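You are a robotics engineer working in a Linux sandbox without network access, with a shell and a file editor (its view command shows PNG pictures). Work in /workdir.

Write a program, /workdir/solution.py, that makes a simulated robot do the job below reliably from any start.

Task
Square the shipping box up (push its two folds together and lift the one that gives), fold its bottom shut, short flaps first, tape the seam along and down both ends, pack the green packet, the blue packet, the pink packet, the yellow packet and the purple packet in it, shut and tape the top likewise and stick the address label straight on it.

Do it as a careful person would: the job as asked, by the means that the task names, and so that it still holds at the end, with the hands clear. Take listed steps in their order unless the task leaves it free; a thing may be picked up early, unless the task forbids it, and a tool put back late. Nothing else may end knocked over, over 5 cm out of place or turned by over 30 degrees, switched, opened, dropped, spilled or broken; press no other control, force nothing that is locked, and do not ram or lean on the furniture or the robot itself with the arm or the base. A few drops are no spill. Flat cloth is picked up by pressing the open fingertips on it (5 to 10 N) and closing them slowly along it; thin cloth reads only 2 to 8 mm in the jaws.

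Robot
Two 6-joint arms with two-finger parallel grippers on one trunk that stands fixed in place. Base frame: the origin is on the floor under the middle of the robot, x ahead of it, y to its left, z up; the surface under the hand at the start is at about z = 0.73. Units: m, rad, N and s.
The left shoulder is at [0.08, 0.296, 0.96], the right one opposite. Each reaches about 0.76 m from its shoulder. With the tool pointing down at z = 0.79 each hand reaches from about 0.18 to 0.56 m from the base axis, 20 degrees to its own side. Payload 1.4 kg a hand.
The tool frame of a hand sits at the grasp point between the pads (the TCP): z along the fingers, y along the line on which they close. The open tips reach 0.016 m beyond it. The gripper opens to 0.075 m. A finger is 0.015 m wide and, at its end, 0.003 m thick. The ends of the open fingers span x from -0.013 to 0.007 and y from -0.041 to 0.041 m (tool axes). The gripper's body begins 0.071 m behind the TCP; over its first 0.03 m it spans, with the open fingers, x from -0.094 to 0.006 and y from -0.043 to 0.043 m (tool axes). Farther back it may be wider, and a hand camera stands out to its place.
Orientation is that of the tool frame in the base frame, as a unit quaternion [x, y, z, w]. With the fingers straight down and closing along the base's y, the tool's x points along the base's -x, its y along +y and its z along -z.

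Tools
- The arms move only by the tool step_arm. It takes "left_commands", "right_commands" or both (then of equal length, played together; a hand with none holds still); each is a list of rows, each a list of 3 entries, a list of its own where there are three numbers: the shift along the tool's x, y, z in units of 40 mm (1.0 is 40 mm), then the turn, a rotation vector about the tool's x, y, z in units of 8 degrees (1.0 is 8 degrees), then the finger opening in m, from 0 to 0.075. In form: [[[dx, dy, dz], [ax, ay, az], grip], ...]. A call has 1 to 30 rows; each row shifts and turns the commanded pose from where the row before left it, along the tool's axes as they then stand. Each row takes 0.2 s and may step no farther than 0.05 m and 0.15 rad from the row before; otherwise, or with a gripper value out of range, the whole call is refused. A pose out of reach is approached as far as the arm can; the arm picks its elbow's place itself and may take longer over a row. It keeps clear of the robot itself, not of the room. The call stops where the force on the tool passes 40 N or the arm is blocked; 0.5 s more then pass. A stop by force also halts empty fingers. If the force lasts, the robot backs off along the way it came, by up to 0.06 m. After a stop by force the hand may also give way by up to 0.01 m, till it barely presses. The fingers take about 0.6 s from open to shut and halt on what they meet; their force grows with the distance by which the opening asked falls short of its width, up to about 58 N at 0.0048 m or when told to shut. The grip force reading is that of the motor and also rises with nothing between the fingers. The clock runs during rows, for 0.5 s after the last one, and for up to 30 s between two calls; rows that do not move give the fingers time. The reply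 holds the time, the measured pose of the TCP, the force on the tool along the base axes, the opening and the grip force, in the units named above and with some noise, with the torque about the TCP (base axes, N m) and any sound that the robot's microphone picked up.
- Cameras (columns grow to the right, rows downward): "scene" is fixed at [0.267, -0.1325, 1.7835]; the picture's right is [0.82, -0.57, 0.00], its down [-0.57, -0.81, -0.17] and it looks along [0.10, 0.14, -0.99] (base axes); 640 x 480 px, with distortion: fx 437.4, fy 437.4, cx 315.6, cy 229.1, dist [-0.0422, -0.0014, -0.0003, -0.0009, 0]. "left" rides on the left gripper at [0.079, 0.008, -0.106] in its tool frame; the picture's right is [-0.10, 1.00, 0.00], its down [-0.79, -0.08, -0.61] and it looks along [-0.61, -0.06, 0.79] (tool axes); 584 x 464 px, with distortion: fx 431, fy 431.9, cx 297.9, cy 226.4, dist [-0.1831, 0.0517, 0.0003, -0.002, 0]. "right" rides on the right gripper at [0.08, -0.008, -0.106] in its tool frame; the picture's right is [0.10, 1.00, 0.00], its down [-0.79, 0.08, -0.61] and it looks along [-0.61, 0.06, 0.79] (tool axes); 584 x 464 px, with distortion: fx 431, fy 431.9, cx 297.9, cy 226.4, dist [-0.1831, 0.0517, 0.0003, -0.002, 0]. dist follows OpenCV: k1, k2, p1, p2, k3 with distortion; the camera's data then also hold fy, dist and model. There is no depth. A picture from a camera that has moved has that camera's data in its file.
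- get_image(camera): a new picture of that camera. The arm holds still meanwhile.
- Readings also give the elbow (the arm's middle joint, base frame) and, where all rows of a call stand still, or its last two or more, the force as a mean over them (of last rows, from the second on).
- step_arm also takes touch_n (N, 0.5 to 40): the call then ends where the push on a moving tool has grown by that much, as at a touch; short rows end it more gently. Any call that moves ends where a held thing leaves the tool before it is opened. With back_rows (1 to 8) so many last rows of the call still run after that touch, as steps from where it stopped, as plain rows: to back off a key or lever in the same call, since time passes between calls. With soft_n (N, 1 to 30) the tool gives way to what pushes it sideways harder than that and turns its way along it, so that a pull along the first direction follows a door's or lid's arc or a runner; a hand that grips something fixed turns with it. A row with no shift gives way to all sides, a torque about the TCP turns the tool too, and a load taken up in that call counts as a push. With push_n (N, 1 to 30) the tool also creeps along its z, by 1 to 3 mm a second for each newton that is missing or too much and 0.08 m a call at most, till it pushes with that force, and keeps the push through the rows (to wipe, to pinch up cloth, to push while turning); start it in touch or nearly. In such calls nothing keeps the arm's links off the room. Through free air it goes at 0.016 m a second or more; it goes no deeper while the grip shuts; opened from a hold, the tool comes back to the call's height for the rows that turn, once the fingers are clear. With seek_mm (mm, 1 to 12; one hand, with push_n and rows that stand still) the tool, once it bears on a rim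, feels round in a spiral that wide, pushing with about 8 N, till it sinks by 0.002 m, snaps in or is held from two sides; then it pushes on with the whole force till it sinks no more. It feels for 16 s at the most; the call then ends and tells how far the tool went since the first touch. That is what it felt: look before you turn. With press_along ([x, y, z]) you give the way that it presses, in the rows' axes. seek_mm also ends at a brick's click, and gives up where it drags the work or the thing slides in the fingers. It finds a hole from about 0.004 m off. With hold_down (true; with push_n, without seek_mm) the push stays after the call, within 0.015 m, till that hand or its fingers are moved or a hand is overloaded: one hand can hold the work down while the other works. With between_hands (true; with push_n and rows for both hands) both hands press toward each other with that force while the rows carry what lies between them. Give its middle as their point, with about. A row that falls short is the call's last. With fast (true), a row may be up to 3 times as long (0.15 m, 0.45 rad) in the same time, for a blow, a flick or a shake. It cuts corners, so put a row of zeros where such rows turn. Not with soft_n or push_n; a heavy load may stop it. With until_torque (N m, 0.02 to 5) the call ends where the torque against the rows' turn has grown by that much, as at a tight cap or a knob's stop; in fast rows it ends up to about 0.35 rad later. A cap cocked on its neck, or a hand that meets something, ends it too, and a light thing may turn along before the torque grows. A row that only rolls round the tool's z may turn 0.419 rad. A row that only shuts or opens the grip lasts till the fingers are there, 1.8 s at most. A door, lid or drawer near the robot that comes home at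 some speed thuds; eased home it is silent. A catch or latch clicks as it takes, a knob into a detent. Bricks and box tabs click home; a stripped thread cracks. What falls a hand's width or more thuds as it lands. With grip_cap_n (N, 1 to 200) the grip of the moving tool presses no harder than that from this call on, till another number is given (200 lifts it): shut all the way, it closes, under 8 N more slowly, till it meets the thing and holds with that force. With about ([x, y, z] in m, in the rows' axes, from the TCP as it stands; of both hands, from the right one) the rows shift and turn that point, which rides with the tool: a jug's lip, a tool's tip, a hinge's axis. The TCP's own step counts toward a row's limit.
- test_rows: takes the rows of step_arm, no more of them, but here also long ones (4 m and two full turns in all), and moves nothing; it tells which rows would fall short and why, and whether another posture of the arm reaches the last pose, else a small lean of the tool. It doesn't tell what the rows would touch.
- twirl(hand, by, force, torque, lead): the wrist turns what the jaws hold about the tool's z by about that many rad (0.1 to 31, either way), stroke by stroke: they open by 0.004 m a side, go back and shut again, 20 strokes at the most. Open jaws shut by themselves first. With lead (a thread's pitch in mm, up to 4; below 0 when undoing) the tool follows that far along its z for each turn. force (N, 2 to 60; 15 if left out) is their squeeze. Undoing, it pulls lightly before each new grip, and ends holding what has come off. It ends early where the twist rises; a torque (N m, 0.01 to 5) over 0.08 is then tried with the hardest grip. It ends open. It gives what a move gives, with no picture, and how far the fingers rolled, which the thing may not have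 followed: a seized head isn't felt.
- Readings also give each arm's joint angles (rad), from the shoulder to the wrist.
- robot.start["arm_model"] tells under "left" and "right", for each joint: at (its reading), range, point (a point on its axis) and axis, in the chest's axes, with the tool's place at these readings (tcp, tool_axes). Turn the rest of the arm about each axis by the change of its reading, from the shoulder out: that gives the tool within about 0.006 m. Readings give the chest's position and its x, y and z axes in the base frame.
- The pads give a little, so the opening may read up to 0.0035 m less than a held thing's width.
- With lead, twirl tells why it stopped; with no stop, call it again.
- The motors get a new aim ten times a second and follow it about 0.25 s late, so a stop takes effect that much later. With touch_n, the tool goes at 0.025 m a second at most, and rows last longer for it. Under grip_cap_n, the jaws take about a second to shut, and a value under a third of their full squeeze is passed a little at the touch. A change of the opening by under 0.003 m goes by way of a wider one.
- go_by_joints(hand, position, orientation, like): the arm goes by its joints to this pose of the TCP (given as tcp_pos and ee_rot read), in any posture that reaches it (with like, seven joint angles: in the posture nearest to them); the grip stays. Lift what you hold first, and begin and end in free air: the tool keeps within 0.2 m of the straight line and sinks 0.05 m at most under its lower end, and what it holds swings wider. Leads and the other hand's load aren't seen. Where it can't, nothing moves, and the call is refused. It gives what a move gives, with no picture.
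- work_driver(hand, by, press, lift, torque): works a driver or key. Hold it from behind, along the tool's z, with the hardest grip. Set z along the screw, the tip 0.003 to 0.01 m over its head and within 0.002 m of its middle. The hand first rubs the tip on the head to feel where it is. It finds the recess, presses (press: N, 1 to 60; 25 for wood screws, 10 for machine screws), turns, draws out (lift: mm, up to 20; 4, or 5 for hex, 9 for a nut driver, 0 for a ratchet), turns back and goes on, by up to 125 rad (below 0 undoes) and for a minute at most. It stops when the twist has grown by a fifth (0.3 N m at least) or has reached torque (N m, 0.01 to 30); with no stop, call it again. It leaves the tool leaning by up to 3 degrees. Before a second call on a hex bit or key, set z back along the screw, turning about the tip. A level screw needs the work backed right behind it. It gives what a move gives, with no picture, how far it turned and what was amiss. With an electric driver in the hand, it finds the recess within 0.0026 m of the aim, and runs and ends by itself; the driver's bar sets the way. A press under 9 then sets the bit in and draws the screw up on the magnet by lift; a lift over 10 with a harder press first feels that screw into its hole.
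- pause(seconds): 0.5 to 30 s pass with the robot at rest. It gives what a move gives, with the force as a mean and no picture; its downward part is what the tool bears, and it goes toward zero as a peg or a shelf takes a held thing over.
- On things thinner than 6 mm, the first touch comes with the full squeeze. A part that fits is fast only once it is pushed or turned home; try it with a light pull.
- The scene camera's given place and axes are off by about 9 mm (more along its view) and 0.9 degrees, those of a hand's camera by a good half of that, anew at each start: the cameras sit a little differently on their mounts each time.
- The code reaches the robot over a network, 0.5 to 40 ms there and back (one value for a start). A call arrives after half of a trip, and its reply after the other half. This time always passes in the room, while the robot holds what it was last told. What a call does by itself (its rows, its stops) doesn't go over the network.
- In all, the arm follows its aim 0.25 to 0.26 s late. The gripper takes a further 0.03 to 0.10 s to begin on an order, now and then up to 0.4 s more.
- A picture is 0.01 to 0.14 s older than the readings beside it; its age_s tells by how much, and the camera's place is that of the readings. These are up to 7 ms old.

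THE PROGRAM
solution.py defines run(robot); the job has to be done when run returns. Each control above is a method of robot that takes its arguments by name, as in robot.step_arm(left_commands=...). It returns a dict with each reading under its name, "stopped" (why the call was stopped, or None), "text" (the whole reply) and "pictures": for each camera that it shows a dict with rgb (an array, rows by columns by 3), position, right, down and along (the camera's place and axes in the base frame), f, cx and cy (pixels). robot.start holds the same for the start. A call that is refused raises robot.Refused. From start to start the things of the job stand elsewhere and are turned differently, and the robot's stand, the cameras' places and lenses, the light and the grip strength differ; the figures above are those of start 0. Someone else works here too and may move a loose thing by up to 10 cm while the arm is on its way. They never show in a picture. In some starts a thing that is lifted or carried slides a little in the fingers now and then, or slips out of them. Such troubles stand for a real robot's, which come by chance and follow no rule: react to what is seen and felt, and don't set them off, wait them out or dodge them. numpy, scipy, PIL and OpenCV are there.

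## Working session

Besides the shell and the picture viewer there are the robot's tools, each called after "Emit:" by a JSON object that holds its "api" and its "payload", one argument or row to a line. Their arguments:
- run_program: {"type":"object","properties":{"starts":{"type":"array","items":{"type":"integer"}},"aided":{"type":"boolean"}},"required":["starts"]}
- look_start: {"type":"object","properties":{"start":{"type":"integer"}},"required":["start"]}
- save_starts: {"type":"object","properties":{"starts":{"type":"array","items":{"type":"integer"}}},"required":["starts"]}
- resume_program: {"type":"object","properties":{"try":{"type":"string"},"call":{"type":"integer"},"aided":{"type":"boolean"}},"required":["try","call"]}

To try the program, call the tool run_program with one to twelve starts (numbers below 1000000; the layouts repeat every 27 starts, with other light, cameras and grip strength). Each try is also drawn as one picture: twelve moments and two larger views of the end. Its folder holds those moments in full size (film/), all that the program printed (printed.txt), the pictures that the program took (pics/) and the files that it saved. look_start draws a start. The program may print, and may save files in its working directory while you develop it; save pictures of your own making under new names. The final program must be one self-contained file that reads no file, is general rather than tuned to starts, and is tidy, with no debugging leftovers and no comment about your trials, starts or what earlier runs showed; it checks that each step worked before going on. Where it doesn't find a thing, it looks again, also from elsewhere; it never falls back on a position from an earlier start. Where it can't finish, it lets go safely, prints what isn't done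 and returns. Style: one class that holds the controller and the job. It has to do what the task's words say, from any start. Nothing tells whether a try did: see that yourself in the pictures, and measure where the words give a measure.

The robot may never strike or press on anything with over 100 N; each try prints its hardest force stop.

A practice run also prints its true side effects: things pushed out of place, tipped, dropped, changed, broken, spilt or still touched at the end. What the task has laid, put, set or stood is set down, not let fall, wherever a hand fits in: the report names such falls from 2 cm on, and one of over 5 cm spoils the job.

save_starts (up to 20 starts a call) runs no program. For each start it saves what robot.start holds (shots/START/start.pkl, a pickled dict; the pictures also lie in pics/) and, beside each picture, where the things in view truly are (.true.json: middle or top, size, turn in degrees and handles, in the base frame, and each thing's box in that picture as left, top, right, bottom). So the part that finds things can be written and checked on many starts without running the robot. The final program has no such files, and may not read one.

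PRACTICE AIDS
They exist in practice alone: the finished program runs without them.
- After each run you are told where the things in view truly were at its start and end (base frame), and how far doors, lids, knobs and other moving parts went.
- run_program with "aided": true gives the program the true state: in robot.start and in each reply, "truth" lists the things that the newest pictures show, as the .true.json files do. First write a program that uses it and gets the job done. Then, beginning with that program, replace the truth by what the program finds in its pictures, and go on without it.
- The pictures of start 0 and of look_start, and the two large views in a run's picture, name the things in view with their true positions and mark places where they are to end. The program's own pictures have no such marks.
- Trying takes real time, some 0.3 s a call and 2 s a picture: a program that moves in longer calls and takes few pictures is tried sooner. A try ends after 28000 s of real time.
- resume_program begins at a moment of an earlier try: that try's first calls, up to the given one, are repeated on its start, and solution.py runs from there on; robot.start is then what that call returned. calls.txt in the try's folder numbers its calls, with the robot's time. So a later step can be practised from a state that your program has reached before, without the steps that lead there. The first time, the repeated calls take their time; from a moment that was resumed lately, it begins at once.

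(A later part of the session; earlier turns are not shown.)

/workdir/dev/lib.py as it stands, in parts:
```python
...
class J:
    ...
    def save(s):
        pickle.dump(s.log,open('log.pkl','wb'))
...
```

View /workdir/runs/068_start223/film.png

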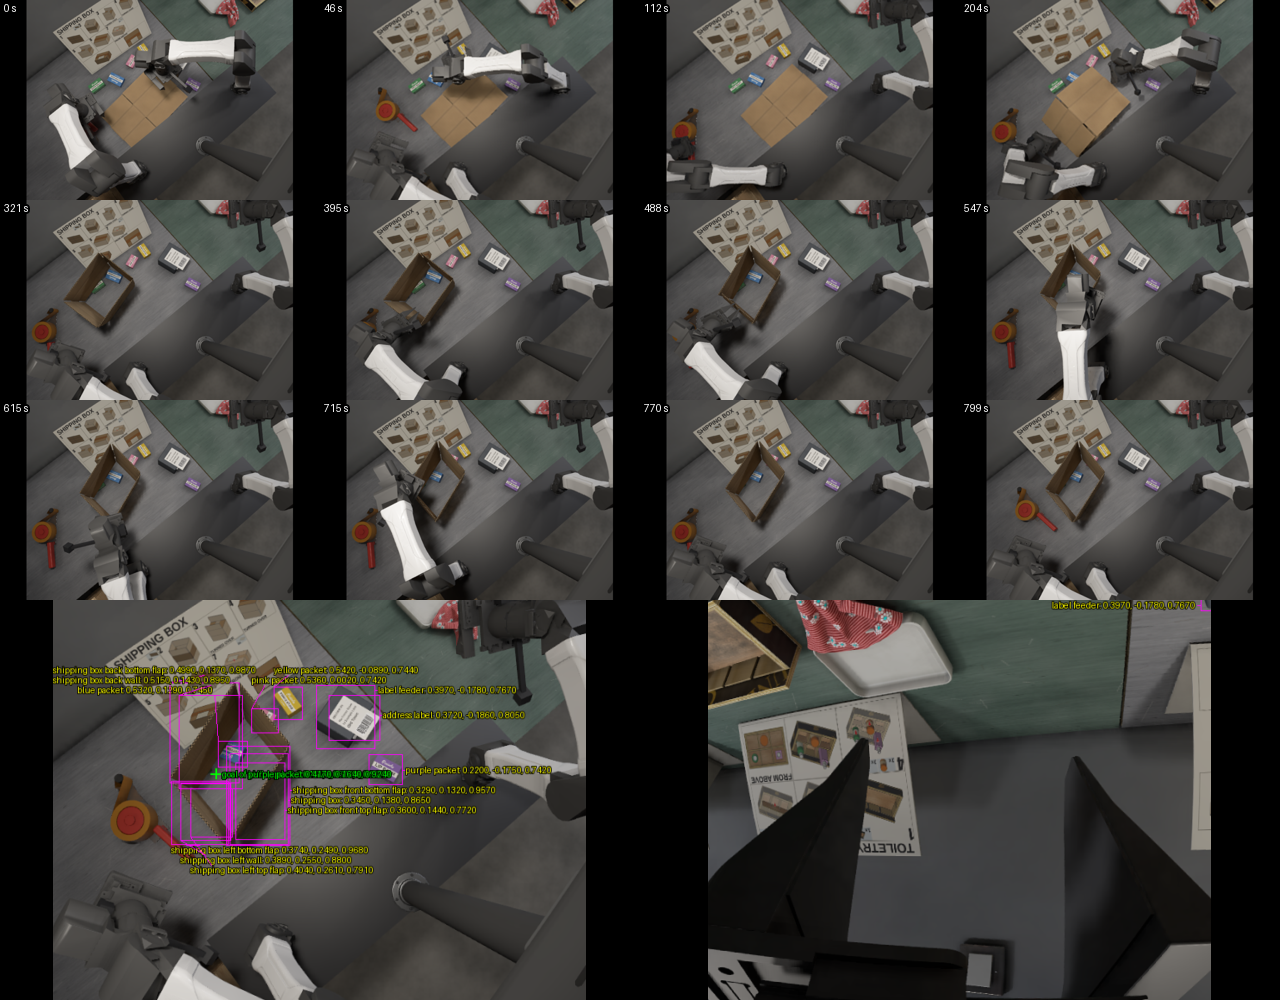

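View /workdir/runs/068_start226/film.png

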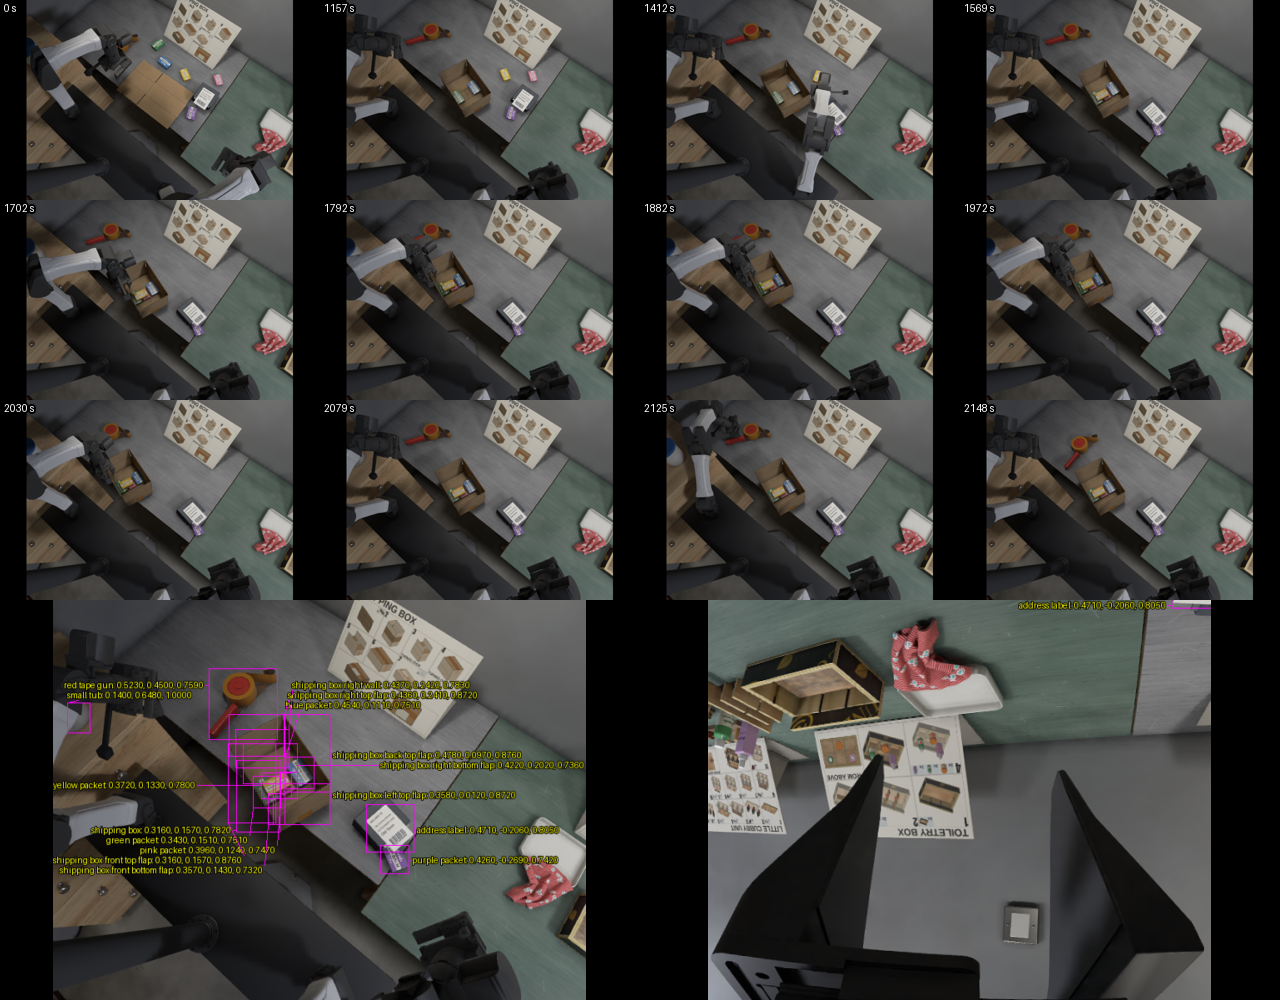

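```bash
cd /workdir; python3 -c "
from PIL import Image, ImageDraw
S=[224,225,227,228,229,230,231,232]
import glob
M=Image.new('RGB',(4*480,2*400))
for i,s in enumerate(S):
    im=Image.open(sorted(glob.glob('runs/068_start%d/film/*.png'%s))[-1]).convert('RGB'); w,h=im.size
    c=im.crop((int(w*.17),int(h*.15),int(w*.77),int(h*.82))).resize((480,400),Image.LANCZOS); ImageDraw.Draw(c).text((4,4),str(s),fill='yellow')
    M.paste(c,((i%4)*480,(i//4)*400))
M.save('v/ends.png')
"; grep -c "truth\|pickle\|SAVED" solution.py
```

```text
0
```

View /workdir/v/ends.png

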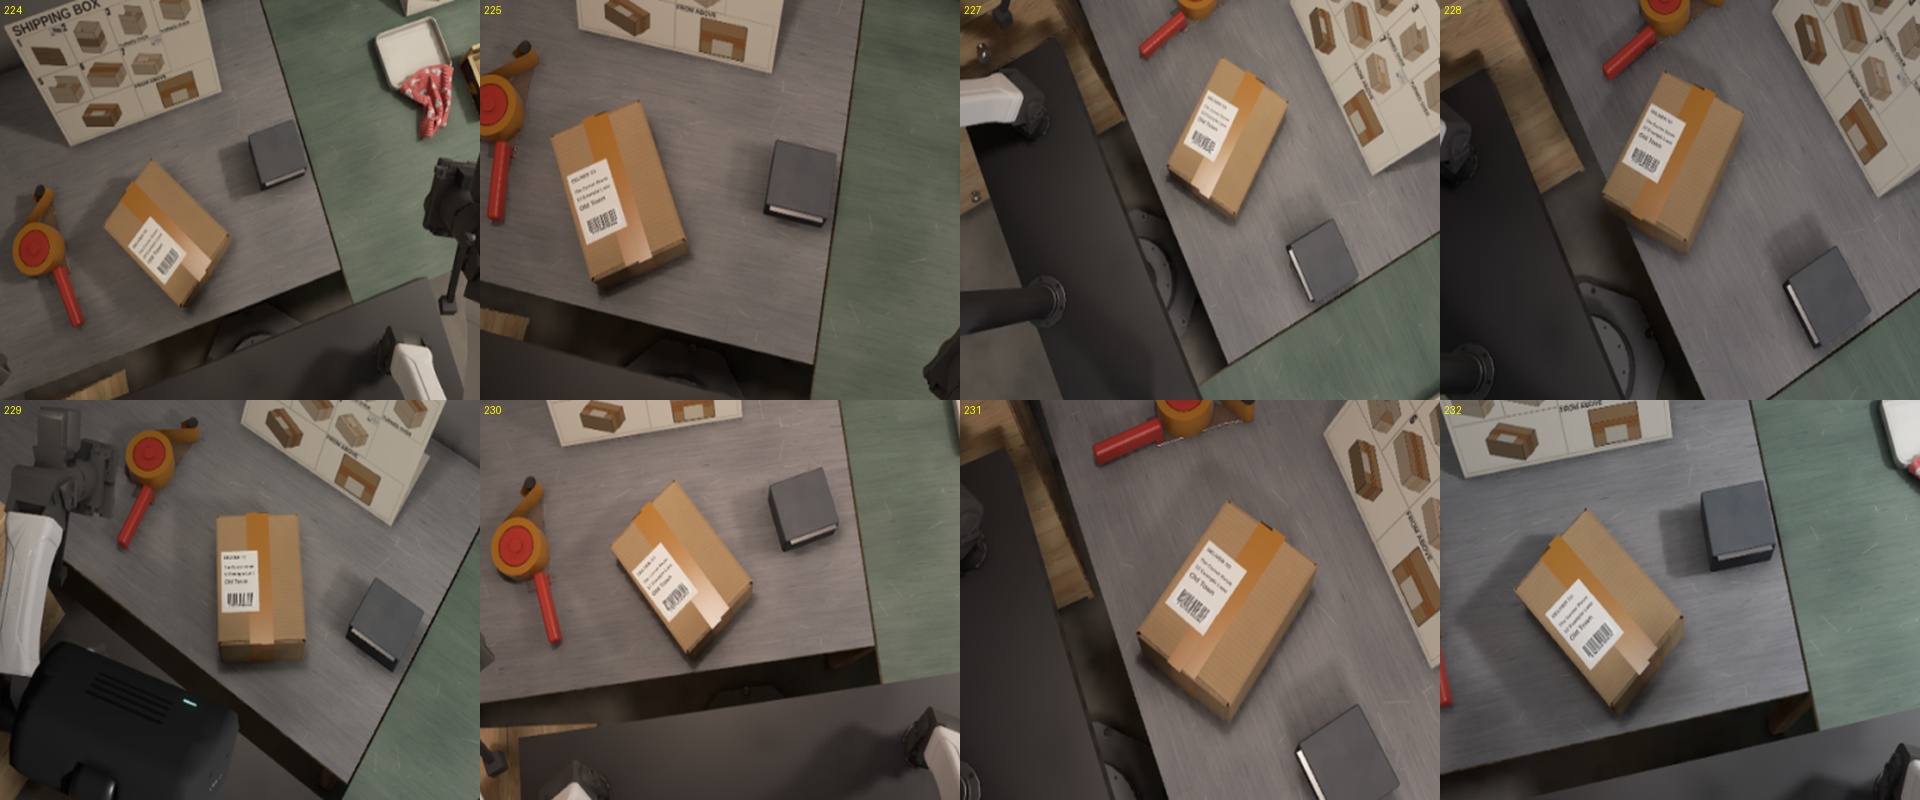

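```bash
cd /workdir; for d in runs/068_*; do echo $d $(stat -c '%w' $d | cut -c12-19) $(stat -c '%y' $d/film.png | cut -c12-19) $(ls -tr $d/pics | head -1 | xargs -I{} stat -c '%y' $d/pics/{} | cut -c12-19); done; for n in 060 061 062 063 064 066; do for d in runs/${n}_*; do echo $d $(stat -c '%y' $d/film.png | cut -c12-19) $(wc -l < $d/calls.txt); done | head -3; done
```

```text
runs/068_start223 04:22:06 00:00:00 00:00:00
runs/068_start224 04:21:33 00:00:00 00:00:00
runs/068_start225 04:22:37 00:00:00 00:00:00
runs/068_start226 04:21:32 00:00:00 00:00:00
runs/068_start227 04:21:32 00:00:00 00:00:00
runs/068_start228 04:21:31 00:00:00 00:00:00
runs/068_start229 04:22:33 00:00:00 00:00:00
runs/068_start230 04:22:07 00:00:00 00:00:00
runs/068_start231 04:22:10 00:00:00 00:00:00
runs/068_start232 04:22:05 00:00:00 00:00:00
runs/060_start109 00:00:00 350
runs/060_start112 00:00:00 414
runs/060_start114 00:00:00 496
runs/061_start130 00:00:00 140
runs/062_start109 00:00:00 55
runs/063_start139 00:00:00 437
runs/063_start142 00:00:00 389
runs/063_start149 00:00:00 432
runs/064_start142 00:00:00 523
runs/064_start154 00:00:00 557
runs/064_start156 00:00:00 588
runs/066_start201 00:00:00 332
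runs/066_start208 00:00:00 58
runs/066_start209 00:00:00 284
```

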